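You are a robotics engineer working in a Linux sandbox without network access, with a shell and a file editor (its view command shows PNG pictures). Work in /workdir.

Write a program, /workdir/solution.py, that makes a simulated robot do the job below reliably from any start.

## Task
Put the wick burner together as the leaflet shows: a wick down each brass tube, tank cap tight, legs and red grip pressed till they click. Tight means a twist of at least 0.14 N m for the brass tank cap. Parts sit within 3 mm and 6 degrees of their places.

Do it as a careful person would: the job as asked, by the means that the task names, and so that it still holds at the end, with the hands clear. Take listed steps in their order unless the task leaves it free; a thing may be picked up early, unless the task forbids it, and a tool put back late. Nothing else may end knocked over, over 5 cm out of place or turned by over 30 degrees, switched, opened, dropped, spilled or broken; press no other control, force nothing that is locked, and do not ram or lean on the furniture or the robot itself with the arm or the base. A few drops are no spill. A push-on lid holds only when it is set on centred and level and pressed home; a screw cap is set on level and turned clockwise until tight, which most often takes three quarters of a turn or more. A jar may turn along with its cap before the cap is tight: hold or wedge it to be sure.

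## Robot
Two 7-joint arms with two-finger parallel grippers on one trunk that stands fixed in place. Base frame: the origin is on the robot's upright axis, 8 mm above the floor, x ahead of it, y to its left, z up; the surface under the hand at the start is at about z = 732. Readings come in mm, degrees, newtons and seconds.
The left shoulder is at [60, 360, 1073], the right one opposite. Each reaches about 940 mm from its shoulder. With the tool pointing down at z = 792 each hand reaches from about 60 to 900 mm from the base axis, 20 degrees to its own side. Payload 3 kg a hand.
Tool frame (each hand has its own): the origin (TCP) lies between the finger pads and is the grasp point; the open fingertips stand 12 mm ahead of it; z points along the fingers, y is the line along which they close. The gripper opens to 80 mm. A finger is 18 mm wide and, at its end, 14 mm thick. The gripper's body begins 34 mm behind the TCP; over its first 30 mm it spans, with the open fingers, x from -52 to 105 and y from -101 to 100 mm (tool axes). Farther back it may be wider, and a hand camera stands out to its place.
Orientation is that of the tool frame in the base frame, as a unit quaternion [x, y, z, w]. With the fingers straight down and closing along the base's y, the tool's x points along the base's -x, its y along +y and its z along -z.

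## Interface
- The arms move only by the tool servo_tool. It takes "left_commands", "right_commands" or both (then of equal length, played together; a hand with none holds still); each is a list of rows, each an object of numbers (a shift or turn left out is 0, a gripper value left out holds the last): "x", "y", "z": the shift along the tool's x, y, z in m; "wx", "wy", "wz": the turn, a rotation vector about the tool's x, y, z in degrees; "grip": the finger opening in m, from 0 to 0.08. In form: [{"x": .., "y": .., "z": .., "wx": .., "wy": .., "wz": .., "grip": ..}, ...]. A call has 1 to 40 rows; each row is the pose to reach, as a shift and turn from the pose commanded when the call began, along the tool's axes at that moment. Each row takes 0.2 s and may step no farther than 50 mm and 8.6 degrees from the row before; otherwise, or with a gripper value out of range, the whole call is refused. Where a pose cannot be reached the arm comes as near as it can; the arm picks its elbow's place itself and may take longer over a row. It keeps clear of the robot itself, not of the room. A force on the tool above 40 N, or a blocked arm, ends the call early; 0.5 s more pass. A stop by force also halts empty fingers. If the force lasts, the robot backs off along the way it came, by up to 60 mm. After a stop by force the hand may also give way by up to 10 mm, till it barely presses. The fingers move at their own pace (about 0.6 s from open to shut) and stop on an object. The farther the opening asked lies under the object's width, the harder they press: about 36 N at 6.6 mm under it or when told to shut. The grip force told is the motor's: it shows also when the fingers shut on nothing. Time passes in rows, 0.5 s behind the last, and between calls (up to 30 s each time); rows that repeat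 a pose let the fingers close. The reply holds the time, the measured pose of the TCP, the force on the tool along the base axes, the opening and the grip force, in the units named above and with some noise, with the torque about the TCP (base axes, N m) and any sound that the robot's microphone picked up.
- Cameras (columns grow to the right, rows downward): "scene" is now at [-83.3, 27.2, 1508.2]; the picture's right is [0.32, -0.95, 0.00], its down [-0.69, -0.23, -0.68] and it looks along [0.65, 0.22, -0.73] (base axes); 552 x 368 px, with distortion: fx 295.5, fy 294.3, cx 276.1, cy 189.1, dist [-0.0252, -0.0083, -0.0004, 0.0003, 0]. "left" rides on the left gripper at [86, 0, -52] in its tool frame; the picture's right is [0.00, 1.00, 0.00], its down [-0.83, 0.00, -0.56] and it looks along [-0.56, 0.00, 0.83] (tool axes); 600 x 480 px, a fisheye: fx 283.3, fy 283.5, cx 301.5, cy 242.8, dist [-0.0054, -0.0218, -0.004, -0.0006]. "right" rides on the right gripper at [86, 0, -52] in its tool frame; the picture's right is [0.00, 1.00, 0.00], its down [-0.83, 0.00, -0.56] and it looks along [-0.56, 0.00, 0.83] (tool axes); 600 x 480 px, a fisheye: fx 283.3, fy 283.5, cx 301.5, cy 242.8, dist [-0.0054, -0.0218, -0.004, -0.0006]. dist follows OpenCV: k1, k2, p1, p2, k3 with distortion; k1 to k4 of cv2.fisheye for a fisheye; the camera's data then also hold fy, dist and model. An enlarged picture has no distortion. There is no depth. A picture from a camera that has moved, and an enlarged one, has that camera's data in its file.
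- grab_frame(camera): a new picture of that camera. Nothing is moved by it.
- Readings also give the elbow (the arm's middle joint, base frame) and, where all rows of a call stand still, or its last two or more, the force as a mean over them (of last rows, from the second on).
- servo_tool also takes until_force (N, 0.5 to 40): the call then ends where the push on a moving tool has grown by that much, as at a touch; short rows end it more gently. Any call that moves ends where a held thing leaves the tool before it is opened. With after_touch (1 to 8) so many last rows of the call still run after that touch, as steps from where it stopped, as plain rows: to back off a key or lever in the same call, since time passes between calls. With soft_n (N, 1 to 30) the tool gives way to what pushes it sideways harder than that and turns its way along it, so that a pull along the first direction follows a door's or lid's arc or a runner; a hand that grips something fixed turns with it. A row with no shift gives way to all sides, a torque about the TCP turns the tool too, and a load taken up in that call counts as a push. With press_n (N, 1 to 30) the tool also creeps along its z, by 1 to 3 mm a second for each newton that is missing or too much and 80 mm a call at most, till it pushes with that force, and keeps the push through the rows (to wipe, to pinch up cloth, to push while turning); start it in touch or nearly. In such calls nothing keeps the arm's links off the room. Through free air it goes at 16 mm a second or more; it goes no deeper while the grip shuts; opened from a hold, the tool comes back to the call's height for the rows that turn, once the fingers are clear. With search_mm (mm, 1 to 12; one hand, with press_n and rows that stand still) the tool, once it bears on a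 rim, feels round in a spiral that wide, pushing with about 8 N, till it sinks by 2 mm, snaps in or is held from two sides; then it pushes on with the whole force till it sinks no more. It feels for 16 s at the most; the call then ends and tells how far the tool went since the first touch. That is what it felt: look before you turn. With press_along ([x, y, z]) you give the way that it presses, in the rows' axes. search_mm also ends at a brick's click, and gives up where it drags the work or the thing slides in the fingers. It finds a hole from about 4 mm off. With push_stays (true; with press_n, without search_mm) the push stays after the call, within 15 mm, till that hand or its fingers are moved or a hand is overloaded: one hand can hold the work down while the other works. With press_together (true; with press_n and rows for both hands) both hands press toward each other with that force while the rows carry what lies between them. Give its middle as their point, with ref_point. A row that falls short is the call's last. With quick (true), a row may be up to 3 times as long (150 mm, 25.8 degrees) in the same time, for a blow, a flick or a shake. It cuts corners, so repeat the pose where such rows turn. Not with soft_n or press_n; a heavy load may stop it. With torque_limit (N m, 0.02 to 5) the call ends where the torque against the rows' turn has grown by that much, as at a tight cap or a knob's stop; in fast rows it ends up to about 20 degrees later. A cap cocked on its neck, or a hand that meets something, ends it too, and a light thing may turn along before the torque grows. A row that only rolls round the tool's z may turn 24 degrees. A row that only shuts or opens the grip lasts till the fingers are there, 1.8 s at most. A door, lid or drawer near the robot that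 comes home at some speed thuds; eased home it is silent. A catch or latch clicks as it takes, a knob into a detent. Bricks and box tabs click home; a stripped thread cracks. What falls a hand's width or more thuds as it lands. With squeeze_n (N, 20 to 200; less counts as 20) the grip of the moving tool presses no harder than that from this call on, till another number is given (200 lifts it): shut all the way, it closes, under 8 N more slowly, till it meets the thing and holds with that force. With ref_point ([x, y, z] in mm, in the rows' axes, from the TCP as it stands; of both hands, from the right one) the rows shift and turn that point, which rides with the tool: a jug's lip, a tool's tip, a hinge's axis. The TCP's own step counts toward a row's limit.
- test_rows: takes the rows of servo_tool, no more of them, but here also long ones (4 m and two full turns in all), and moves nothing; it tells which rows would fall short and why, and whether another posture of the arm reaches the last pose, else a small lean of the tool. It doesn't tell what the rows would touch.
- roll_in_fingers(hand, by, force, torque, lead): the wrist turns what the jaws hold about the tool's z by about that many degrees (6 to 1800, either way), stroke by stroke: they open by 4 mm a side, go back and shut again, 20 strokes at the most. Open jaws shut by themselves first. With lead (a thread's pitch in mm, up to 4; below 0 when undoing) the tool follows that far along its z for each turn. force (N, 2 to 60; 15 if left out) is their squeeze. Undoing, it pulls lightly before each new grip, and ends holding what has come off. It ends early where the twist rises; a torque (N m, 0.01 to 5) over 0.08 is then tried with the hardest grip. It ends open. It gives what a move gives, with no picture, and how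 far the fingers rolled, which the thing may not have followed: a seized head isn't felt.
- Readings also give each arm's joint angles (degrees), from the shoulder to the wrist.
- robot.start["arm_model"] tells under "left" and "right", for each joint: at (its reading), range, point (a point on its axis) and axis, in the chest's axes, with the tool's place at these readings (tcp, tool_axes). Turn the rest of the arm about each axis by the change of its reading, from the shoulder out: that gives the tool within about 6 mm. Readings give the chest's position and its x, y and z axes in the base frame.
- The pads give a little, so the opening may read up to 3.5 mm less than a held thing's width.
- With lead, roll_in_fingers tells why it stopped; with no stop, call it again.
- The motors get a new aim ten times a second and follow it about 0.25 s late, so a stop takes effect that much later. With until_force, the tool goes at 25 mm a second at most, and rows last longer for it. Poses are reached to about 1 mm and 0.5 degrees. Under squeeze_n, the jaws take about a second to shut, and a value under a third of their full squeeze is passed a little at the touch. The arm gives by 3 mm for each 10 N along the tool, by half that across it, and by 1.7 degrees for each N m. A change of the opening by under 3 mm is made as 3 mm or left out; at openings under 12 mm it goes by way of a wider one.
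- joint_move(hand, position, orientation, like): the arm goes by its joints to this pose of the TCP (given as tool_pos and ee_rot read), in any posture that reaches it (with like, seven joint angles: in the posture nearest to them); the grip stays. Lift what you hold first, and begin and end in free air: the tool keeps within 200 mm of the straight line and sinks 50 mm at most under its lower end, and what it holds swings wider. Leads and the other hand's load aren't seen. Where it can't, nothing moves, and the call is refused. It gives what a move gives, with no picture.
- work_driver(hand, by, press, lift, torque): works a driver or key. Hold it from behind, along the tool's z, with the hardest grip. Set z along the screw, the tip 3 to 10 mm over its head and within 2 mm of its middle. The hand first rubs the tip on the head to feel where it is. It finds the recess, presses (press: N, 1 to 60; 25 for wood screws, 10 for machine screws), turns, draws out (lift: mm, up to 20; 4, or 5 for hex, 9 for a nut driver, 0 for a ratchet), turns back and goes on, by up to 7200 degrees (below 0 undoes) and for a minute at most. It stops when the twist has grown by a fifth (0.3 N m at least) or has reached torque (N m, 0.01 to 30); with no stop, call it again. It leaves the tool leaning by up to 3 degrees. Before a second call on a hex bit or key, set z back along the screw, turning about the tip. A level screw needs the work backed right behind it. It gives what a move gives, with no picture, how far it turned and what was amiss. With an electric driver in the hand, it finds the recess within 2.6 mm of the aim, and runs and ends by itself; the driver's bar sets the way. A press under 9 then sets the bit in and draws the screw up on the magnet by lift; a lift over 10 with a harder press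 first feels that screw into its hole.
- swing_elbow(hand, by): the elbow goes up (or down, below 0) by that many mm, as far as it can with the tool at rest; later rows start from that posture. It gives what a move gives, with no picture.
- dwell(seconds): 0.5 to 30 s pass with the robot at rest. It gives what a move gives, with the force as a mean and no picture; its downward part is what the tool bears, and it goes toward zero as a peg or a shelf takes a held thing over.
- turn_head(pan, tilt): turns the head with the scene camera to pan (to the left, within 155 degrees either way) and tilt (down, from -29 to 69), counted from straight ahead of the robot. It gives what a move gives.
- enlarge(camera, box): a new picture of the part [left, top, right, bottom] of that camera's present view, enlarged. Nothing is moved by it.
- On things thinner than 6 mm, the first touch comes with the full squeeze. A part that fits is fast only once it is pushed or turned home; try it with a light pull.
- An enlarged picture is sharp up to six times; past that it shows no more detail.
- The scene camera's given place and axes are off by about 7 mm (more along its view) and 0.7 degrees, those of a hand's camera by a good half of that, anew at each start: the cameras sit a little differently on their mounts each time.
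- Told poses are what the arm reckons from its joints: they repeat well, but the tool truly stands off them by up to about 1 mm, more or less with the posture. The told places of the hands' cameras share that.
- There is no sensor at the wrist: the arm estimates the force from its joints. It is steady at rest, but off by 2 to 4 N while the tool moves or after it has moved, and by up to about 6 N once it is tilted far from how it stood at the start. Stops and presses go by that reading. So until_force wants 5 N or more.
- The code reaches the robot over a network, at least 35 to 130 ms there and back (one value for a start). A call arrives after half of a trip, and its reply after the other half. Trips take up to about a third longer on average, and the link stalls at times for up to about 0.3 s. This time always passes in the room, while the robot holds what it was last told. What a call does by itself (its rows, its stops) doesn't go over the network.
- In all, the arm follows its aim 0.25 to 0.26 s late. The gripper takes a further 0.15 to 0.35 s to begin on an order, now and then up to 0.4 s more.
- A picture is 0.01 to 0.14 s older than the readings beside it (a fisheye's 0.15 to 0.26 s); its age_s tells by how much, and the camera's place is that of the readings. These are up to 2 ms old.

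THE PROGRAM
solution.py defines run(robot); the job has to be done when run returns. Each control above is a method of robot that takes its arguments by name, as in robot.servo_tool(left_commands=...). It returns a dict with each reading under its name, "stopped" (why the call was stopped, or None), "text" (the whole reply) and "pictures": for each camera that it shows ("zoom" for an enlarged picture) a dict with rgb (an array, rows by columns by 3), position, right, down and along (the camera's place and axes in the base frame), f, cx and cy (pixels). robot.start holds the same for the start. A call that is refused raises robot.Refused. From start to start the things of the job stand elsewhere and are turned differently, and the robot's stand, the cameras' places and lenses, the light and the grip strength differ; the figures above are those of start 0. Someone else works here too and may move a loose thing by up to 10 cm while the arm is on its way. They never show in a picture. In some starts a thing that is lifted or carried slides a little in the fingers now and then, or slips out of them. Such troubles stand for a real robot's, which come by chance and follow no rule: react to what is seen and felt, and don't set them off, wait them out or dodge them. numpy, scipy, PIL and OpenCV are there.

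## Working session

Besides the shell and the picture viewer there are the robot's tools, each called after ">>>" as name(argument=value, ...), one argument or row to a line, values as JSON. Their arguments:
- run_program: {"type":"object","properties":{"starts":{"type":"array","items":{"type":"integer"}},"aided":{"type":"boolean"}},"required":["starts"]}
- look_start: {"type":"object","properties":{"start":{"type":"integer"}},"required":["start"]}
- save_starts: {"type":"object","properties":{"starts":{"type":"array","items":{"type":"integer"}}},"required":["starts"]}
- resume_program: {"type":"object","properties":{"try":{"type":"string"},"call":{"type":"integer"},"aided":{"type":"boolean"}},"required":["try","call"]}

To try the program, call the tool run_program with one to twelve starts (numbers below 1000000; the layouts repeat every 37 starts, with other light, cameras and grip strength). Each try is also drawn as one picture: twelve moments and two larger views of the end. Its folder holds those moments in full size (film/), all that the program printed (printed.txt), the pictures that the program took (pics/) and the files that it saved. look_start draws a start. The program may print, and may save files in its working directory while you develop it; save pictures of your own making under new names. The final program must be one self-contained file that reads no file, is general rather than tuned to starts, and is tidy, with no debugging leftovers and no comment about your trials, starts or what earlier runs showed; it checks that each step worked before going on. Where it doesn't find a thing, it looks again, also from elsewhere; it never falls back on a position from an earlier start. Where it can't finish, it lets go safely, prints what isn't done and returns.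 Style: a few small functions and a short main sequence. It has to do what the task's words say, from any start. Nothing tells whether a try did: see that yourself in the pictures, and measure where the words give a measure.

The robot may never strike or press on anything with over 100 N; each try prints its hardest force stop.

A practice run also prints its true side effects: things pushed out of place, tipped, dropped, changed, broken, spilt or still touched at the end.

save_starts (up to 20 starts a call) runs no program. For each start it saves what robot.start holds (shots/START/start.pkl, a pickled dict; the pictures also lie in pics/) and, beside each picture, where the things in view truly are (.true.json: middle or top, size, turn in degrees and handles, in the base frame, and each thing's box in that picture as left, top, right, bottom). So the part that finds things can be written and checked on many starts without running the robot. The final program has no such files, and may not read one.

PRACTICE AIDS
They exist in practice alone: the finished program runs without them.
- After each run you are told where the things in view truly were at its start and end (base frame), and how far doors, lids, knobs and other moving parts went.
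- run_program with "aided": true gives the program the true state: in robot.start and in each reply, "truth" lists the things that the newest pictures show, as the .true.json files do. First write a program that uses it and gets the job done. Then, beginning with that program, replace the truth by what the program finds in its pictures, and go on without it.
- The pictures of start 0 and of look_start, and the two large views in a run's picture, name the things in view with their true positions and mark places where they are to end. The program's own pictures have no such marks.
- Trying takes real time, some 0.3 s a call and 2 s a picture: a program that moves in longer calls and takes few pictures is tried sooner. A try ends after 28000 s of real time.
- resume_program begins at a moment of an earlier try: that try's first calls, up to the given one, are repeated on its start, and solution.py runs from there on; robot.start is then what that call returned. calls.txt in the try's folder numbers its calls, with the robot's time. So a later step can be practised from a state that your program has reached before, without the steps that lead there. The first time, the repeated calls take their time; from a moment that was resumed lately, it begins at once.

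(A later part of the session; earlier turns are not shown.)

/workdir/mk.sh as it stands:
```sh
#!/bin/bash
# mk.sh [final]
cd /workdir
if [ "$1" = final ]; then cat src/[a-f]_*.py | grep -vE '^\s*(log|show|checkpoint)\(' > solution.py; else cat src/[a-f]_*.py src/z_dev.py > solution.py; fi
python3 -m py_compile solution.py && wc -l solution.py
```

```bash
cd /workdir; cat src/e_bench.py
```

```text
# ---------------------------------------------------------- finding things

class Bench:
    """The arms, and what they have seen of the things on the table."""

    def __init__(self, robot):
        self.robot, self.arms = robot, [Arm(robot, "left"), Arm(robot, "right")]
        self.burner, self.floor = Thing(TANK, None), 740
        self.things, self.boards = [], np.empty((0, 3))
        self.seats = {kind: [Seat(self.burner, pose(place), kind.entry, kind.drop) for place in kind.places] for kind in LEAFLET}
        self.lookalikes = {kind: [LEVER] for kind in LEAFLET}

    def parts(self, kind):
        return [thing for thing in self.things if thing.kind is kind]

    def missing(self, kind):
        return max(0, len(self.seats[kind]) - len(self.parts(kind)))

    def near(self, points, margin):
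        return [thing for thing in self.things if norm((points - thing.middle)[..., :2], axis=-1).min() < thing.shape.size + margin]

    def around(self, centre, but=None):
        """What may hide something at the centre."""
        return [(thing.shape, thing.frame) for thing in self.near(centre, 130) if thing is not but]

    def clearance(self, carrier=None, target=None):
        """A height above all things or, for an arm that carries a part, above those along its way."""
        things = self.near(np.linspace(carrier.aim, target)[:, :3, 3], 180) if carrier else self.things
        tops = [apply(thing.frame, thing.shape.edges[:, :3])[:, 2].max() for thing in things if all(thing is not arm.part for arm in self.arms)]
        return 25 + max([self.floor + (100 if carrier else 160), *tops])

    def park(self, but=None):
        for arm in self.arms:
            if arm.twisted or arm is not but and norm(arm.aim - arm.home) > 5:
                self.go_home(arm)

    def go_home(self, arm):
        with suppress(OutOfReach):
            self.cross(arm, arm.home)
        arm.take_posture(PLAIN_POSTURE)

    def travel(self, arm, target, opening=None):
        """Brings the hand to above the target, starting afresh from home if the arm winds up on the way."""
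        with suppress(OutOfReach):
            self.cross(arm, target, opening)
            if not arm.twisted or arm.can_follow([target]):
                return
        self.go_home(arm)
        self.cross(arm, target, opening)

    def cross(self, arm, target, opening=None):
        load, step = (apply(arm.hold, arm.part.shape.edges[:, :3]), 20) if arm.part else (0 * UP, 45)
        *way, last = arm.way(arm.aim, target, self.clearance(arm.part and arm, target), load)
        for tool in way:
            if norm(tool - arm.aim) > 1:
                arm.go(tool, step=step, wait=0)
        arm.go(last, step=step, grip=opening)

    def views(self, centre, radius, slant=10, screens=()):
        """Pictures of a place from two sides, at about that slant from straight above, and past the screens."""
        arm = min(self.arms, key=lambda arm: abs(norm((centre - arm.shoulder)[:2]) - 450))
        back = pose(-CAMERA - (250 + 0.65 * radius) * np.array([-0.35, 0, 0.937]))
        if arm.time > TIME_LIMIT:
            raise Hopeless("the job takes too long")
        self.park(but=arm)
        views = []
        for side in (1, -1):
            options = []
            for swivel, tilt in itertools.product((45, 60, 75), range(40, -50, -10)):
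                tool = hand_pose(centre, bearing(centre - arm.shoulder) + side * swivel, tilt) @ back
                spare, _, ease = arm.strain(tool)
                cramped = max(0, 20 - spare, 120 - norm((apply(tool, -207 * UP) - arm.shoulder)[:2]) / 2, 20 - 100 * ease)
                hidden = any(shape.hides(frame, [centre], apply(tool, CAMERA))[0] for shape, frame in screens)
                options.append((abs(20 - tilt - slant) + swivel / 2 + 3 * cramped + 70 * hidden, tool))
            with suppress(OutOfReach):
                self.travel(arm, min(options, key=first)[1], 80)
            views.append(arm.look(centre, radius))
        return views

    def stations(self):
        """Places to look at round the burner, with their radius; those beside it first."""
        ahead = (bearing(self.burner.frame[:3, 0]) + 45) % 90 - 45
        spots = [(300, 100), (300, -100), (90, 180), (520, 90), (520, -90), (330, 50), (330, -50)]
        return [(self.burner.frame[:3, 3] + polar(distance, ahead + angle, 20), 230) for distance, angle in spots]

    def tank_guesses(self):
        """Where the tank was last seen, and where the head's camera shows one."""
        if self.things:
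            yield self.burner.frame
        for pan in (0, 25, -25):
            self.park()
            self.robot.turn_head(pan=pan, tilt=47)
            picture = self.robot.grab_frame(camera="scene")["pictures"]["scene"]
            yield from candidates([View(picture, camera_pose(picture))], TANK_RIM, BLUISH, [pose(self.floor * UP)], (700, 0), 600, 1)

    def find_burner(self):
        """Finds the burner's round head, and then its turn from the posts that stand round it."""
        burner = self.burner
        head = Shape(*[profile for profile in burner.shape.profiles if norm(profile[0][:2]) < 10])
        posts = Shape(*[profile for profile in burner.shape.profiles if norm(profile[0][:2]) > 10])
        for guess in self.tank_guesses():
            views = self.views(apply(guess, 40 * UP), 160)
            heads = candidates(views, head, ANY, [pose((self.floor + up) * UP) for up in (-12, 0, 12)], guess[:3, 3], 90, 4)
            _, axis = best_fit(views, head, heads, [4, 4, 6, 0, 0, 0])
            turned = max((axis @ spin(turn) for turn in range(0, 360, 3)), key=lambda frame: agreement(views, posts, frame, [(head, axis)]))
            score, frame = best_fit(views, burner.shape, [turned, guess], [1, 1, 2, 0, 0, 2])
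            show('burner', views, burner.shape, frame)
            if score > 0.4:
                for rider in [thing for thing in self.things[1:] if norm((thing.middle - burner.middle)[:2]) < 110]:
                    rider.frame = frame @ inv(burner.frame) @ rider.frame
                burner.frame, burner.sure, self.floor = frame, True, frame[2, 3]
                self.things[:1] = [burner]
                return
        raise Hopeless("the tank is not to be seen")

    def note_board(self, views, centre):
        grid = np.moveaxis(np.mgrid[-240:240:2, -240:240:2, 0:1][..., 0], 0, -1) + [*centre[:2], self.floor + BOARD]
        brown = np.all([view.coloured(BROWN)[view.pixels(grid)] for view in views], 0)
        brown = np.uint8(cv2.blur(brown.astype(np.float32), (5, 5)) > 0.7)
        _, patches = cv2.connectedComponents(cv2.dilate(brown, np.ones((21, 21))))
        if brown.any():
            board = np.argwhere((brown * patches == np.bincount(patches[brown > 0]).argmax()).T)
            self.boards = np.vstack([self.boards, grid[cv2.fillConvexPoly(0 * brown, cv2.convexHull(board), 1) > 0]])

    def sightings(self, views, kind, shape, tilts, levels, centre, reach, guesses=()):
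        """(agreement, pose) of the parts of a kind that show in the views and are not known yet, best first."""
        turns = range(0, 360, 15) if shape.round else range(0, 120, 4)
        rests = [resting(shape, tilt, turn, self.floor + level) for level in levels
                 for tilt in (tilts if shape.round else [0]) for turn in (turns if tilt or not shape.round else [0])]
        found = []
        for frame in [*guesses, *candidates(views, shape, kind.colour, rests, centre, reach, len(kind.places) + 5 + len(rests) // 15)]:
            doubt = 6 * (lean(frame) > 5)
            frame = fit(views, shape, frame, [2, 2, len(levels), doubt, doubt, max(doubt, 2)], self.around(frame[:3, 3]))
            found.append((Outline(views, shape, frame, self.around(frame[:3, 3])), frame))
        taken = [part.middle for part in self.parts(kind)] + [*apply(self.burner.frame, self.lookalikes[kind])]
        for outline, frame in sorted(found, key=lambda sighting: -sighting[0].evidence()):
            middle = apply(frame, kind.shape.middle)
            if outline.support() > max(0.38, 0.2 + overrun(views, shape, frame)) and norm((taken - middle)[:, :2], axis=1).min() > 15:
                taken.append(middle)
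                yield outline.support(), frame

    def levels(self, centre):
        """Of the surfaces near the centre on which a part may rest."""
        return (0, BOARD, TANK_TOP, HEAD_TOP) if self.burner in self.near(centre, 0) else (0, BOARD)

    def inspect(self, kind, shape, frame):
        """Looks closely at a part that seems to be at the frame, and notes how it really lies."""
        for _ in range(3):
            centre = apply(frame, kind.shape.middle)
            views = self.views(centre, kind.shape.size + 25, 30, self.around(centre))
            score, frame = next(self.sightings(views, kind, shape, (0, 15, 30, 60, 90), self.levels(centre), centre, 0, [frame]), (0, frame))
            show('inspect', views, shape, frame)
            if norm(apply(frame, kind.shape.middle) - centre) < 15:
                if score > kind.likeness:
                    self.things.append(Thing(shape, frame, kind))
                return

    def survey(self):
        """Looks round the burner until all parts have been seen as they are laid out."""
        for number, (centre, radius) in enumerate(self.stations()):
            kinds = sorted(filter(self.missing, LEAFLET), key=lambda kind: -kind.shape.radius)
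            if not kinds:
                return
            views = self.views(centre, radius)
            if number < 2:
                self.note_board(views, centre)
            for kind in kinds:
                shape, levels = (kind.shape.joined(kind.holder), [BOARD]) if kind.holder else (kind.shape, (0, BOARD))
                may_lie = not kind.holder and shape.radius < 30
                seen = self.sightings(views, kind, shape, (0, 20, 90) if may_lie else [0], levels, centre, radius + 30)
                for score, frame in list(seen)[:self.missing(kind) + 1]:
                    log('survey', kind.name, round(score, 2), frame[:3, 3].round(), round(lean(frame)), self.missing(kind))
                    if self.missing(kind) and (may_lie or score < 0.47):
                        self.inspect(kind, shape, frame)
                    elif self.missing(kind):
                        self.things.append(Thing(shape, frame, kind))

    def seek(self, kind, *places):
        """Looks for a part that has strayed: at the places, on the burner, and all round it."""
        tilts = (0, 20, 55, 75, 90) + (145, 180) * (not kind.reversible)
        likely = itertools.product((10, 30), [*places, (self.burner.middle, 140)])
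        for slant, (centre, radius) in [*likely, *itertools.product([20], self.stations())]:
            if self.missing(kind):
                seen = self.sightings(self.views(centre, radius, slant), kind, kind.shape, tilts, self.levels(centre), centre, radius)
                for score, frame in itertools.islice(seen, 3):
                    log('seek', kind.name, round(score, 2), frame[:3, 3].round(), round(lean(frame)), self.missing(kind))
                    if self.missing(kind) and score > 0.75 * kind.likeness:
                        self.inspect(kind, kind.shape, frame)

    def catch_up(self, kind):
        """Looks for whatever may no longer be where it was seen, and for the loose parts next to it."""
        if not self.burner.sure:
            self.find_burner()
        doubtful = [thing for thing in self.things if thing.kind and not thing.sure]
        beside = [thing for part in doubtful for thing in self.near(part.middle, 50) if thing.kind and not thing.kind.holder]
        for part in dict.fromkeys(beside + doubtful):
            self.unhold(part)
            self.things.remove(part)
            self.inspect(part.kind, part.shape, part.frame)
            self.seek(part.kind, (np.r_[part.middle[:2], self.floor + 30], 100 + part.shape.size))
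        if not self.parts(kind):
            self.seek(kind)
        if not self.parts(kind):
            raise Hopeless(f"a {kind.name} is not to be seen")

    def unhold(self, part):
        """From now on, a part and its holder count as two things."""
        if part.shape is not part.kind.shape:
            part.shape = part.kind.shape
            self.things.append(Thing(part.kind.holder, part.frame))

    def measure(self, thing, views, spread):
        """Updates a thing's pose from views of it, the newest last."""
        others = self.around(thing.middle, thing)
        frame = fit(views, thing.shape, thing.frame, spread, others)
        show('measure', views, thing.shape, frame, others, thing.frame)
        if belies(views[-1], thing.shape, frame, others, 0.55 if thing.kind else 0.33):
            thing.sure = False
            raise Failed(f"the {thing.kind.name if thing.kind else 'burner'} is not where it should be")
        thing.frame = frame
```

```bash
cd /workdir; cat src/f_job.py
```

```text
# --------------------------------------------------------------- handling

def stops_for(bench, kind, relief):
    """Where a part may be set down to be taken anew: on a board, on the tank or in an empty holder."""
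    burner, shape = bench.burner, kind.shape
    rests = [resting(shape, 90, turn, 0) for turn in range(0, 180 if kind.reversible else 360, 45) if shape.radius < 30]
    rests += [np.eye(4)] * (not kind.holder)
    stops = [Seat(burner, inv(burner.frame) @ pose(point) @ rest) for point in relief.clearings(min(shape.size, 35) + 12) for rest in rests]
    stops += [Seat(burner, pose(polar(100, turn, TANK_TOP))) for turn in range(0, 360, 60) if shape.size < 20]
    return stops + [Seat(holder, np.eye(4), kind.holder.height) for holder in bench.things
                    if holder.shape is kind.holder and all(norm(holder.frame - part.frame) > 8 for part in bench.parts(kind))]


def feasible(bench, move):
    """Asks the arm whether it can make the move, and notes a pose that it declines."""
    bench.park(but=move.arm)
    start, way = move.arm.aim, []
    for tool in move.tools():
        way += move.arm.way(start, tool, bench.clearance(), inv(move.grasp.tool)[:3, 3] * bool(way)) + [tool]
        start = tool
        if not move.arm.can_follow(way):
            move.arm.refused.append(tool)
            return False
    return True


def choose(bench, kind):
    """The next move for a kind of part: a plain one if there is one. Parts that have left their holders come first."""
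    parts = [part for part in bench.parts(kind) if not part.fast]
    parts = [part for part in parts if part.shape is kind.shape] or parts
    relief = Relief(bench.floor, bench.boards, bench.things)
    height = bench.clearance() + kind.holds[0].tool[2, 3] + 8
    for thorough in (False, True) if parts else ():
        stops, limit = (stops_for(bench, kind, relief), NEVER) if thorough else ([], 50)
        for move in moves(relief, bench.arms, kind.grasps(thorough), parts, stops, bench.seats[kind], height, limit):
            if feasible(bench, move):
                return move
    for part in parts[:1]:
        part.sure = False
    raise Failed(f"there is no way to bring the {kind.name} to its place")


def pick(bench, move):
    arm, part, kind, grasp = move.arm, move.part, move.part.kind, move.grasp.tool
    part.frame = part.frame @ move.turns[0]
    doubt = 3 if lean(part.frame) > 5 else 0.7 * bool(kind.holder)
    spread = np.array([2, 2, 1.5, doubt, doubt, max(doubt, 1)])
    bench.travel(arm, part.frame @ grasp, move.grasp.width + GAP)
    wide = arm.look(part.middle, part.shape.size + 20)
    bench.measure(part, [wide], spread)
    arm.go(raised(part.frame @ grasp, 45), until_force=10)
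    close = arm.look(part.middle, part.shape.size + 8)
    bench.measure(part, [wide, close, close], spread)
    part.sure = False
    arm.go(raised(part.frame @ grasp, 36))
    arm.move(part.frame @ grasp, step=3, until_force=7)
    if arm.tool[2, 3] > (part.frame @ grasp)[2, 3] + (6 if lean(part.frame) > 45 else 3):
        arm.refused.append(part.frame @ grasp)
        raise Failed(f"something is in the way at the {kind.name}")
    arm.shut()
    bench.unhold(part)
    error = inv(arm.tool) @ part.frame @ grasp
    arm.part, arm.width = part, move.grasp.width
    arm.hold = pose(error[:3, 3] * [1, 0, 1], turn_of(error) * [0, 1, 0]) @ inv(grasp)


def lift(arm):
    feel_hold(arm)
    if arm.move(raised(arm.aim, 25), step=3, until_force=10):
        raise Failed(f"the {arm.part.kind.name} does not come away")
    feel_hold(arm)


def feel_hold(arm):
    if arm.squeeze < 8 or not max(0.8, 0.8 * arm.width - 2) < arm.opening < 1.05 * arm.width + 1.8:
        raise Failed(f"the {arm.part.kind.name} is not in the fingers as it should be")


def measure_hold(bench, arm):
    """Updates how the part sits in the fingers, also when it has slid."""
    feel_hold(arm)
    part, frame = arm.part, arm.tool @ arm.hold
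    views = [arm.look(apply(frame, part.shape.middle), part.shape.size + 10)]
    spreads = [0.3, 0.3, 0.3, 0.7, 1, 0.7], [part.shape.radius / 15, 0.3, 5, 0.7, 5, 0.7]
    pinch = pose(apply(arm.tool, BITES[0]), turn_of(frame))
    part.frame = refit(views, part.shape, frame, *spreads, bench.around(frame[:3, 3], part), pinch)
    show('hold', views, part.shape, part.frame, bench.around(frame[:3, 3], part), frame)
    arm.hold = inv(arm.tool) @ part.frame


def place(bench, move):
    arm, part, seat = move.arm, move.part, move.seat

    def tool(height):
        return raised(seat.frame, height) @ move.turns[1] @ inv(arm.hold)

    def engaged():
        offset = (arm.tool @ arm.hold - seat.frame)[:3, 3]
        return offset[2] < (seat.entry + seat.drop) / 2 and norm(offset[:2]) < 8

    bench.travel(arm, tool(0))
    measure_hold(bench, arm)
    wide = arm.look(seat.base.middle, seat.base.shape.size + 10)
    bench.measure(seat.base, [wide], [2, 2, 1, 0, 0, 1.5])
    for attempt in range(4):
        arm.go(tool(seat.entry + 12), until_force=10)
        measure_hold(bench, arm)
        close = arm.look(apply(seat.frame, seat.entry * UP), part.shape.radius + 40)
        bench.measure(seat.base, [wide, close, close], [1, 1, 1, 0, 0, 0.5])
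        arm.go(tool(seat.entry + 5))
        arm.move(tool(seat.drop - 2), step=2, until_force=7)
        log('height', (arm.tool @ arm.hold - seat.frame)[:3, 3])
        if attempt and not engaged():
            arm.press(8, search_mm=4)
            log('height after search', (arm.tool @ arm.hold - seat.frame)[:3, 3])
        feel_hold(arm)
        if engaged():
            return
    raise Failed(f"the {part.kind.name} does not go into its place")


def release(arm, frame):
    arm.part.frame, arm.part = frame, None
    arm.move(arm.aim, grip=arm.width + GAP, wait=3)


def set_down(bench, arm, frame):
    """Brings the part, if it is still held, as near to the frame as may be, lowers it until it touches and lets go."""
    tool = frame @ inv(arm.hold)
    with suppress(Failed):
        if arm.opening > 0.8:
            if norm((tool - arm.aim)[:2, 3]) > 10 or norm(turn_of(inv(tool) @ arm.aim)) > 10:
                bench.travel(arm, tool)
            arm.go(raised(tool, 25), until_force=10)
    with suppress(Failed):
        if arm.opening > 0.8:
            arm.go(raised(arm.aim, tool[2, 3] - arm.aim[2, 3] - 1), step=3, until_force=6)
    release(arm, raised(arm.tool @ arm.hold, tool[2, 3] - arm.tool[2, 3]))


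def click(arm):
    for _ in range(3):
        arm.press(28)
        if "snap" in arm.sounds or "click" in arm.sounds:
            return True
    return False


def screw_tight(bench, cap):
    """Turns the cap in short strokes that keep the hand off the burner's head, until the twist rises thrice in a row."""
    arm = min(bench.arms, key=lambda arm: norm(cap.middle - arm.shoulder))
    outward = bearing(cap.middle - bench.burner.middle)
    heading = min(outward + 30, outward + 210, key=lambda heading: abs(arm.strain(hand_pose(cap.middle, heading - 30, 0))[1] + 40))
    tight = 0
    for stroke in range(30):
        if stroke % 6 == 0 or tight:
            bench.travel(arm, hand_pose(cap.middle, heading, 0), 42)
            bench.measure(bench.burner, [arm.look(bench.burner.middle, 135)], [2, 2, 1, 0, 0, 1.5])
        start = hand_pose(apply(bench.burner.frame, NECK + 20 * UP), heading, 0)
        arm.go(start, **({"until_force": 10} if arm.aim[2, 3] > start[2, 3] + 20 else {}))
        reply = bench.robot.roll_in_fingers(hand=arm.name, by=60, force=20, torque=0.25, lead=3)
        tight = tight + 1 if "twist" in str(arm.read(reply)) else 0
        arm.aim, arm.free_moves = arm.tool, 0
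        if tight == 3:
            return True
    return False


def transfer(bench, move):
    """Takes a part to a seat and, if it is to click there, presses it home."""
    arm, part = move.arm, move.part
    clicks = move.seat in bench.seats[part.kind] and part.kind.fastening == "click"
    pick(bench, move)
    origin, arm.sounds = part.frame, ""
    try:
        lift(arm)
        if not move.seat.entry:
            return set_down(bench, arm, move.seat.frame @ move.turns[1])
        place(bench, move)
    except (Failed, bench.robot.Refused):
        set_down(bench, arm, origin)
        raise
    part.fast = clicks and click(arm)
    release(arm, move.seat.frame @ move.turns[1])
    part.sure = True
    if clicks and not part.fast:
        raise Failed(f"the {part.kind.name} does not click")


def confirm(bench, part, seat):
    """Looks whether a part sits right, and if so counts it as a piece of the burner."""
    burner, kind = bench.burner, part.kind
    views, others = bench.views(part.middle, part.shape.size + 45, 40), bench.around(part.middle, part)
    bench.measure(burner, views, [1, 1, 0.3, 0, 0, 0.5])
    for view in views:
        view.align(burner.shape, burner.frame)
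    seated = swung(part.frame, UP, seat.frame[:3, 3])
    part.frame = refit(views, part.shape, seated, [0.4, 0.4, 0.4, 0.8, 0.8, 0.3], [2, 2, 5, 3, 3, 1], others)
    part.sure = agreement(views, part.shape, part.frame, others) > 0.4
    error = part.middle - apply(seat.frame, part.shape.middle)
    show('confirm', views, part.shape, part.frame, others)
    log('CONFIRM', kind.name, error, lean(part.frame).round(1), ['%.2f' % agreement([v], part.shape, part.frame, others) for v in views])
    if not part.sure:
        raise Failed(f"the {kind.name} is not in its place")
    if norm(error) < 3 and lean(part.frame) < 6:
        bench.seats[kind].remove(seat)
        bench.things.remove(part)
        bench.lookalikes[kind].append(seat.offset[:3, 3])
        burner.shape = burner.shape.joined(part.shape, apply(inv(burner.frame), part.middle) - part.shape.middle)
        checkpoint(bench, kind, bench.seats[kind])
        return True


def advance(bench, kind):
    """Finishes and checks a part that seems to be in its place; failing that, brings one there."""
    bench.catch_up(kind)
    for part, seat in itertools.product(bench.parts(kind), bench.seats[kind]):
        if norm((part.frame - seat.frame)[:3, 3]) < 12:
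            part.fast = part.fast or kind.fastening == "thread" and screw_tight(bench, part)
            if (part.fast or not kind.fastening) and confirm(bench, part, seat):
                return
    transfer(bench, choose(bench, kind))


def install(bench, kind):
    problem = Failed(f"the {kind.name} does not sit right")
    for _ in range(3 * len(kind.places) + 8):
        try:
            advance(bench, kind)
        except (Failed, bench.robot.Refused) as setback:
            log('SETBACK', setback)
            problem, bench.burner.sure = setback, False
        if not bench.seats[kind]:
            return
    raise problem


def run(robot):
    bench, steps = Bench(robot), list(LEAFLET)
    try:
        for arm in bench.arms:
            arm.calibrate()
        bench.find_burner()
        bench.survey()
        while steps:
            install(bench, steps[0])
            steps.pop(0)
        print("The burner is assembled.")
    except (Failed, Hopeless, robot.Refused) as problem:
        print(f"Stopped: {problem}. Not done: {', '.join(kind.name for kind in steps)}.")
    with suppress(Failed, robot.Refused):
        bench.park()
```

```bash
cd /workdir; ./mk.sh final; python3 lint.py; cat x3.py; cat lg.py; ls runs | grep 033
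```

```text
1225 solution.py
unknown attrs ['Refused', 'enlarge', 'grab_frame', 'joint_move', 'roll_in_fingers', 'servo_tool', 'start', 'test_rows', 'turn_head', 'weakness']
unknown names []
unused ['_', '__init__', 'run']
longest line 144

# EXPERIMENT: deliberate drops with the real recovery
_place, rng = place, np.random.default_rng()
MODE = rng.random() < 0.5
DROP = {'wick': 4} if MODE else {k.name: int(rng.random() < 0.5) for k in LEAFLET[1:]}
def place(bench, move):
    arm, name = move.arm, move.part.kind.name
    if DROP.get(name) and move.seat.base is bench.burner and DROP.get('last') != (name, len(bench.seats[move.part.kind])):
        DROP[name] -= 1; DROP['last'] = (name, len(bench.seats[move.part.kind]))
        target = move.tools()[1]
        way = arm.way(arm.aim, target, bench.clearance(arm, target), apply(arm.hold, arm.part.shape.edges[:, :3]))
        a, b = way[0], way[0].copy(); b[:3, 3] += rng.uniform(0.02, 1) * (way[-1] - a)[:3, 3]
        arm.go(a); n = int(norm((b - a)[:3, 3]) / 20) + 2
        rows = [arm.row(b, (j + 1) / n) for j in range(n)]; rows[-2]['grip'] = min(80, arm.width + 12) / 1000
        arm.read(bench.robot.servo_tool(**{arm.name + '_commands': rows})); arm.aim = arm.tool
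        arm.move(raised(arm.aim, 20)); arm.shut()
        raise Failed('DEV DROP ' + name)
    _place(bench, move)
_install2 = install
def install(bench, kind):
    if MODE and kind.name != 'wick': raise Hopeless('DEV END')
    try: _install2(bench, kind)
    except (Failed, Hopeless) as e: log('SETBACK', 'GAVE UP %s' % e); raise
WICKS = 8 if MODE else 1
import sys,re,glob
# lg.py START|RUN from to [regex]
a=sys.argv[1]; run=sorted(glob.glob('/workdir/runs/'+(a if '_' in a else '*start'+a)))[-1]; lo,hi=int(sys.argv[2]),int(sys.argv[3]); pat=sys.argv[4] if len(sys.argv)>4 else '.'
for l in open(run+'/log.txt'):
    m=re.match(r'\[(\d+) \d+s\]',l)
    if not m or not lo<=int(m[1])<=hi or not re.search(pat,l) or ("until_force': 10}" in l and 'stopped' not in l) or "'like'" in l or ("'strokes': '1'" in l and 'stopped' not in l): continue
    l=m[1]+l[m.end():]
    for x,y in [(r'stopped in row (\d+) \(\w+ hand\): ',r'row\1 '),('the force on the tool changed by as much as was asked','FORCE'),(r'; the commanded pose.*?(one|got)',''),(r"[{}',\"]",''),('until_force: ','uf'),(r'_measure',''),(r'hand: \w+ by.*?lead: 3','roll'),(r'(\d\.\d)\d(?=[^a-z]*(lean|rot|$))',r'\1') ,(r' +',' '),(r'\[ ','['),(r' \]',']')]:
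        if 'lean|' in x and ']' in l: i=l.index(']'); l=l[:i]+re.sub(x,y,l[i:])
        else: l=re.sub(x,y,l)
    print(l.rstrip()[:260])
033_start13
033_start16
033_start20
033_start23
033_start26
033_start29
033_start32
033_start33
033_start5
033_start8
```

```bash
cd /workdir; cat src/z_dev.py; cat sh.py; cat endv.py
```

```text
# DEV
import pickle, time, os, traceback
np.set_printoptions(suppress=True, precision=2, linewidth=220)
LOG = open('log.txt', 'w'); N = [0, 0]; T0 = time.time()
def log(*a):
    print('[%d %.0fs]' % (N[0], time.time() - T0), *a, file=LOG, flush=True)
    if a[0] == 'SETBACK': print(N[0], str(a[1])[:70])
def show(name, views, shape, frame, others=(), before=None):
    views = list(dict.fromkeys(views)); ims = []
    for v in views:
        im = np.clip(v.rgb * 1.35, 0, 255).astype(np.uint8)[..., ::-1].copy()
        _, *t = Outline([v], shape, frame, others, 500).parts[0]; s = v.distances[(t[1], *v.pixels(t[0]))] < 1 + .2 * t[2]
        for u, k in zip(v.project(t[0]), s): cv2.circle(im, (int(round(u[0])), int(round(u[1]))), 1, (0, 255, 0) if k else (255, 0, 255), -1)
        ims.append(cv2.resize(im, (600, 600)))
    N[1] += 1; fn = 'o%03d_%s' % (N[1], name); cv2.imwrite(fn + '.jpg', np.hstack(ims), [1, 88])
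    d = '' if before is None else 'd %s rot %s' % (frame[:3, 3] - before[:3, 3], turn_of(frame @ inv(before)))
    log(fn, 'r%.0f' % shape.radius, ['%.2f' % agreement([v], shape, frame, others) for v in views], frame[:3, 3], 'lean %.1f' % lean(frame), d)
    FITS.append((fn, [v.call for v in views], shape.profiles, frame, before, [(s.profiles, f) for s, f in others]))
FITS, VIEWS, JOINTS = [], {}, []
_init = View.__init__
def _vinit(self, picture, camera, tool=None, opening=80):
    _init(self, picture, camera, tool, opening); self.call = N[0]
    VIEWS[N[0]] = ({k: picture[k] for k in ('f', 'cx', 'cy')}, camera, tool, opening)
View.__init__ = _vinit
def checkpoint(bench, kind, seats):
    log('DONE', kind.name, len(seats))
class Spy:
    def __init__(s, robot): s.r, s.start, s.Refused = robot, robot.start, robot.Refused
    def __getattr__(s, name):
        def call(**kw):
            assert time.time() - T0 < 4200, 'DEV real time'
            N[0] += 1; r = getattr(s.r, name)(**kw)
            h = kw.get('hand') or next((k.split('_')[0] for k in kw if k.endswith('_commands')), None)
            if h and name != 'test_rows': JOINTS.append((N[0], h, r[h + '_tool_pos'], r[h + '_joint angles'], r[h + '_opening']))
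            opt = {k: v for k, v in kw.items() if not k.endswith('_commands') and k != 'press_along'}
            if name == 'test_rows':
                if r.get(h + ' hand would fall short'): log('test_rows', r['text'][:400])
            elif h and (opt or r.get('stopped') or r.get('heard') or 'out of reach' in r['text']):
                ex = {k: str(v)[:200] for k, v in r.items() if (k not in s.start and 'allow' not in k and 'mean' not in k and 'stop' not in k and k != 'truth') or (k == 'stopped' and v)}
                log('  ', h[0], 't%.0f' % r['time'], opt, r[h + '_tool_pos'], 'F', r[h + '_wrist_force'], 'op', r[h + '_opening'], r[h + '_gripper_force'], ex or '', *([r[h + '_joint angles']] if 'squeeze_n' in kw else []))
            return r
        return call
_run = run
WICKS = 8
_install = install
def install(bench, kind):
    if kind.name == 'wick':
        pickle.dump((bench.floor, bench.boards, [(t.kind and t.kind.name, t.frame) for t in bench.things]), open('B.pkl', 'wb'))
        del bench.seats[kind][WICKS:]
    _install(bench, kind)
def run(robot):
    try: _run(Spy(robot))
    except Exception: log(traceback.format_exc()); print(traceback.format_exc()[-600:])
    finally: pickle.dump(JOINTS, open('J.pkl', 'wb')); pickle.dump((VIEWS, FITS), open('F.pkl', 'wb')); log('END cpu %.0f' % time.process_time())
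import sys,glob,cv2,numpy as np
from u import *
# sh.py RUN ncols scale items ; item: oNNN overlay number or pNNN picture call number
run=glob.glob('/workdir/runs/'+sys.argv[1])[-1]; ims=[];N=[]
for a in sys.argv[4:]:
    r=run
    if ':' in a: r,a=a.split(':'); r=sorted(glob.glob('/workdir/runs/*start'+r))[-1]
    f=glob.glob(f'{r}/o{int(a[1:]):03d}_*')[0] if a[0]=='o' else picfiles(r)[int(a[1:])]; im=cv2.imread(f)[...,::-1]
    for x in (range(0,im.shape[1],600) if a[0]=='o' else [0]): ims.append(im[:,x:x+600]); N.append(r.split('start')[1]+' '+f.split('/')[-1])
grid(ims,'/workdir/v/a.png',int(sys.argv[2]),float(sys.argv[3]),N)
# endv.py RUNPREFIX: for each try, the last picture of the open head before the cap is turned, and the last two pictures
import sys,glob,cv2,numpy as np
from u import *
ims=[];N=[]
for d in sorted(glob.glob('runs/%s_*'%sys.argv[1])):
    P=picfiles(d); ks=sorted(P); rolls=[int(l.split()[0]) for l in open(d+'/calls.txt') if 'roll_in' in l]
    for k in [max(k for k in ks if k<rolls[-1])]+ks[-2:]:
        ims.append(np.clip(cv2.imread(P[k])[...,::-1]*1.25,0,255).astype(np.uint8)); N.append(d.split('start')[1]+' %d'%k)
grid(ims,'v/a.png',6,0.5,N)
```

```bash
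cd /workdir; for s in 29 13 16 20 5; do echo "=== $s"; python3 lg.py 033_start$s 0 9999 'SETBACK|DONE' | cut -c1-110 | awk '{printf "%s | ", $0} END {print ""}'; done
```

```text
=== 29
70 SETBACK DEV DROP wick | 99 SETBACK there is no way to bring the wick to its place | 121 SETBACK there is no way to bring the wick to its place | 143 SETBACK there is no way to bring the wick to its place | 197 DONE wick 7 | 214 SETBACK DEV DROP wick | 273 DONE wick 6 | 292 SETBACK DEV DROP wick | 681 DONE wick 5 | 701 SETBACK DEV DROP wick | 
=== 13
58 SETBACK DEV DROP wick | 120 DONE wick 7 | 138 SETBACK DEV DROP wick | 185 DONE wick 6 | 202 SETBACK DEV DROP wick | 248 DONE wick 5 | 266 SETBACK DEV DROP wick | 481 DONE wick 4 | 508 DONE wick 3 | 538 DONE wick 2 | 573 DONE wick 1 | 
=== 16
58 SETBACK DEV DROP wick | 195 SETBACK something is in the way at the wick | 464 DONE wick 7 | 482 SETBACK DEV DROP wick | 
=== 20
65 SETBACK DEV DROP wick | 118 DONE wick 7 | 135 SETBACK DEV DROP wick | 183 DONE wick 6 | 202 SETBACK DEV DROP wick | 244 DONE wick 5 | 266 SETBACK DEV DROP wick | 517 DONE wick 4 | 548 DONE wick 3 | 578 DONE wick 2 | 608 DONE wick 1 | 
=== 5
108 DONE wick 0 | 190 DONE tank cap 0 | 207 SETBACK DEV DROP red grip | 248 DONE red grip 0 | 267 SETBACK DEV DROP small sleeve | 319 DONE small sleeve 0 | 349 DONE flame spreader 0 | 368 SETBACK DEV DROP large sleeve | 491 SETBACK there is no way to bring the large sleeve to its place | 
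```

```bash
cd /workdir; python3 lg.py 033_start5 360 9999 | head -70
```

```text
360 r t928 squeeze_n: 20 [740.9 -282.9 802.8] F [-0.5 0.6 1.4] op 2.9 20.6 [-3.8 45.2 11.7 93.5 -12.3 42.7 -26.3]
361 r t930 squeeze_n: 200 [740.9 -282.9 802.8] F [-0.4 0.8 1.5] op 2.7 41.5 [-3.8 45.2 11.7 93.5 -12.3 42.7 -26.3]
366 r t939 squeeze_n: 20 [685.2 -147.3 1000.4] F [-0.9 0.4 -0.1] op 0.0 13.3 heard: thud thud [1.9 24.3 19.5 97.2 -9.1 60.2 -15.6]
367 r t940 squeeze_n: 200 [685.2 -147.3 1000.4] F [-0.9 0.4 -0.1] op 0.0 13.3 [1.9 24.3 19.5 97.2 -9.1 60.2 -15.6]
368 SETBACK DEV DROP large sleeve
372 o070_burner r122 [0.64 0.63] [688.9 -131.2 731.5] lean 0.0
376 o071_inspect r57 [0.12 0.02] [721.1 -189.8 741.5] lean 0.1
380 seek large sleeve 0.6 [688. -116. 785.] 26 1
384 o072_inspect r57 [0.31 0.33] [698.6 -136.4 781.1] lean 18.9
388 seek large sleeve 0.6 [684. -117. 788.] 21 1
392 o073_inspect r57 [0.32 0.34] [699.2 -136.6 780.3] lean 19.1
392 seek large sleeve 0.47 [709. -120. 759.] 21 1
399 o074_inspect r57 [0.17 0.16] [708.8 -120.1 758.7] lean 21.0
399 seek large sleeve 0.47 [695. -151. 761.] 18 1
404 o075_inspect r57 [0.20 0.26] [694.6 -151.3 761.2] lean 18.1
408 seek large sleeve 0.42 [683. -120. 792.] 29 1
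412 o076_inspect r57 [0.28 0.28] [678.5 -133.3 753.8] lean 5.7
418 o077_inspect r57 [0.40 0.30] [677.6 -137.9 754.0] lean 6.4
422 seek large sleeve 0.45 [683. -128. 757.] 7 1
426 o078_inspect r57 [0.32 0.29] [682.5 -129.5 756.7] lean 4.7
434 seek large sleeve 0.56 [341. 158. 796.] 75 1
441 o079_inspect r57 [0.04 0.04] [340.9 158.1 795.5] lean 75.1
441 seek large sleeve 0.42 [318. 93. 791.] 67 1
448 o080_inspect r57 [0.70 0.11] [333.6 44.5 788.9] lean 89.6
455 o081_inspect r57 [0.01 0.09] [333.6 44.5 788.9] lean 89.6
461 seek large sleeve 0.6 [622. -670. 788.] 91 1
465 o082_inspect r57 [0.25 0.71] [610.1 -668.1 803.9] lean 96.2
469 o083_inspect r57 [0.16 0.22] [610.1 -668.1 803.9] lean 96.2
469 seek large sleeve 0.57 [545. -589. 779.] 54 1
473 o084_inspect r57 [0.18 0.69] [523.2 -660.3 788.0] lean 93.7
477 o085_inspect r57 [0.14 0.09] [523.2 -660.3 788.0] lean 93.7
482 seek large sleeve 0.54 [691. -132. 789.] 26 1
486 o086_inspect r57 [0.28 0.31] [682.6 -138.2 757.6] lean 5.3
491 o087_inspect r57 [0.29 0.40] [683.7 -133.1 756.8] lean 1.8
491 seek large sleeve 0.5 [693. -137. 756.] 5 0
491 SETBACK there is no way to bring the large sleeve to its place
496 o088_burner r122 [0.63 0.53] [689.2 -130.7 731.9] lean 0.0
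500 o089_inspect r57 [0.28 0.29] [683.6 -133.6 756.8] lean 1.8
504 seek large sleeve 0.64 [690. -114. 786.] 24 1
508 o090_inspect r57 [0.34 0.34] [697.6 -136.7 782.8] lean 17.7
508 seek large sleeve 0.44 [713. -129. 761.] 22 1
514 o091_inspect r57 [0.40 0.24] [682.2 -134.2 755.1] lean 0.5
520 o092_inspect r57 [0.33 0.28] [680.8 -133.2 757.8] lean 0.5
524 seek large sleeve 0.61 [693. -134. 760.] 0 1
530 o093_inspect r57 [0.21 0.21] [693.2 -133.5 760.3] lean 0.0
534 seek large sleeve 0.42 [691. -125. 794.] 22 1
538 o094_inspect r57 [0.30 0.31] [682.9 -137.5 757.9] lean 5.6
542 o095_inspect r57 [0.32 0.31] [683.3 -135.4 758.1] lean 3.5
546 seek large sleeve 0.43 [704. -135. 787.] 26 1
550 o096_inspect r57 [0.34 0.34] [692.0 -120.8 782.9] lean 16.6
557 seek large sleeve 0.58 [338. 159. 787.] 75 1
562 o097_inspect r57 [0.03 0.03] [338.3 158.7 787.0] lean 75.5
562 seek large sleeve 0.44 [318. 93. 790.] 67 1
569 o098_inspect r57 [0.76 0.14] [332.6 36.6 796.4] lean 89.8
576 o099_inspect r57 [0.00 0.09] [332.6 36.6 796.4] lean 89.8
582 seek large sleeve 0.6 [460. -352. 790.] 66 1
586 o100_inspect r57 [0.11 0.06] [460.1 -351.8 789.8] lean 65.7
586 seek large sleeve 0.56 [547. -589. 780.] 54 1
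590 o101_inspect r57 [0.17 0.72] [578.1 -612.4 786.6] lean 86.1
590 seek large sleeve 0.53 [622. -666. 798.] 91 1
594 o102_inspect r57 [0.14 0.12] [622.4 -665.5 797.5] lean 91.0
599 seek large sleeve 0.52 [695. -142. 786.] 19 1
603 o103_inspect r57 [0.27 0.30] [678.6 -138.8 755.6] lean 6.6
609 o104_inspect r57 [0.38 0.28] [677.5 -138. 754.7] lean 6.4
609 seek large sleeve 0.41 [680. -121. 753.] 10 1
614 o105_inspect r57 [0.32 0.34] [680.0 -128.8 754.3] lean 5.4
626 seek large sleeve 0.47 [570. -698. 791.] 95 1
630 o106_inspect r57 [0.24 0.66] [554.8 -678.0 787.6] lean 84.3
634 o107_inspect r57 [0.05 0.75] [543.5 -684.8 789.4] lean 58.8
638 o108_inspect r57 [0.11 0.66] [538.3 -724.7 787.1] lean 86.4
```

```bash
cd /workdir; ls v | head -30
```

```text
a.png
a1.png
a2.png
b.png
m0.png
m1.png
m2.png
```

View /workdir/start0/pics/000_scene.png

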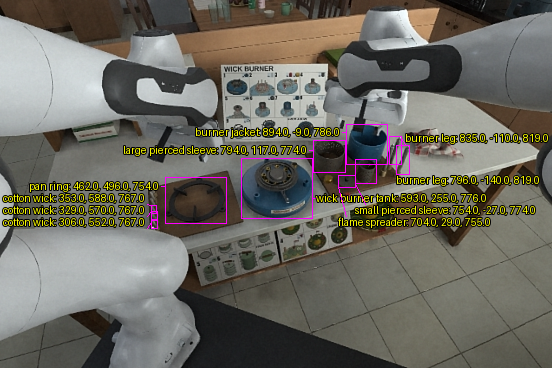

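```bash
cd /workdir; ./mk.sh
```

```text
1294 solution.py
```

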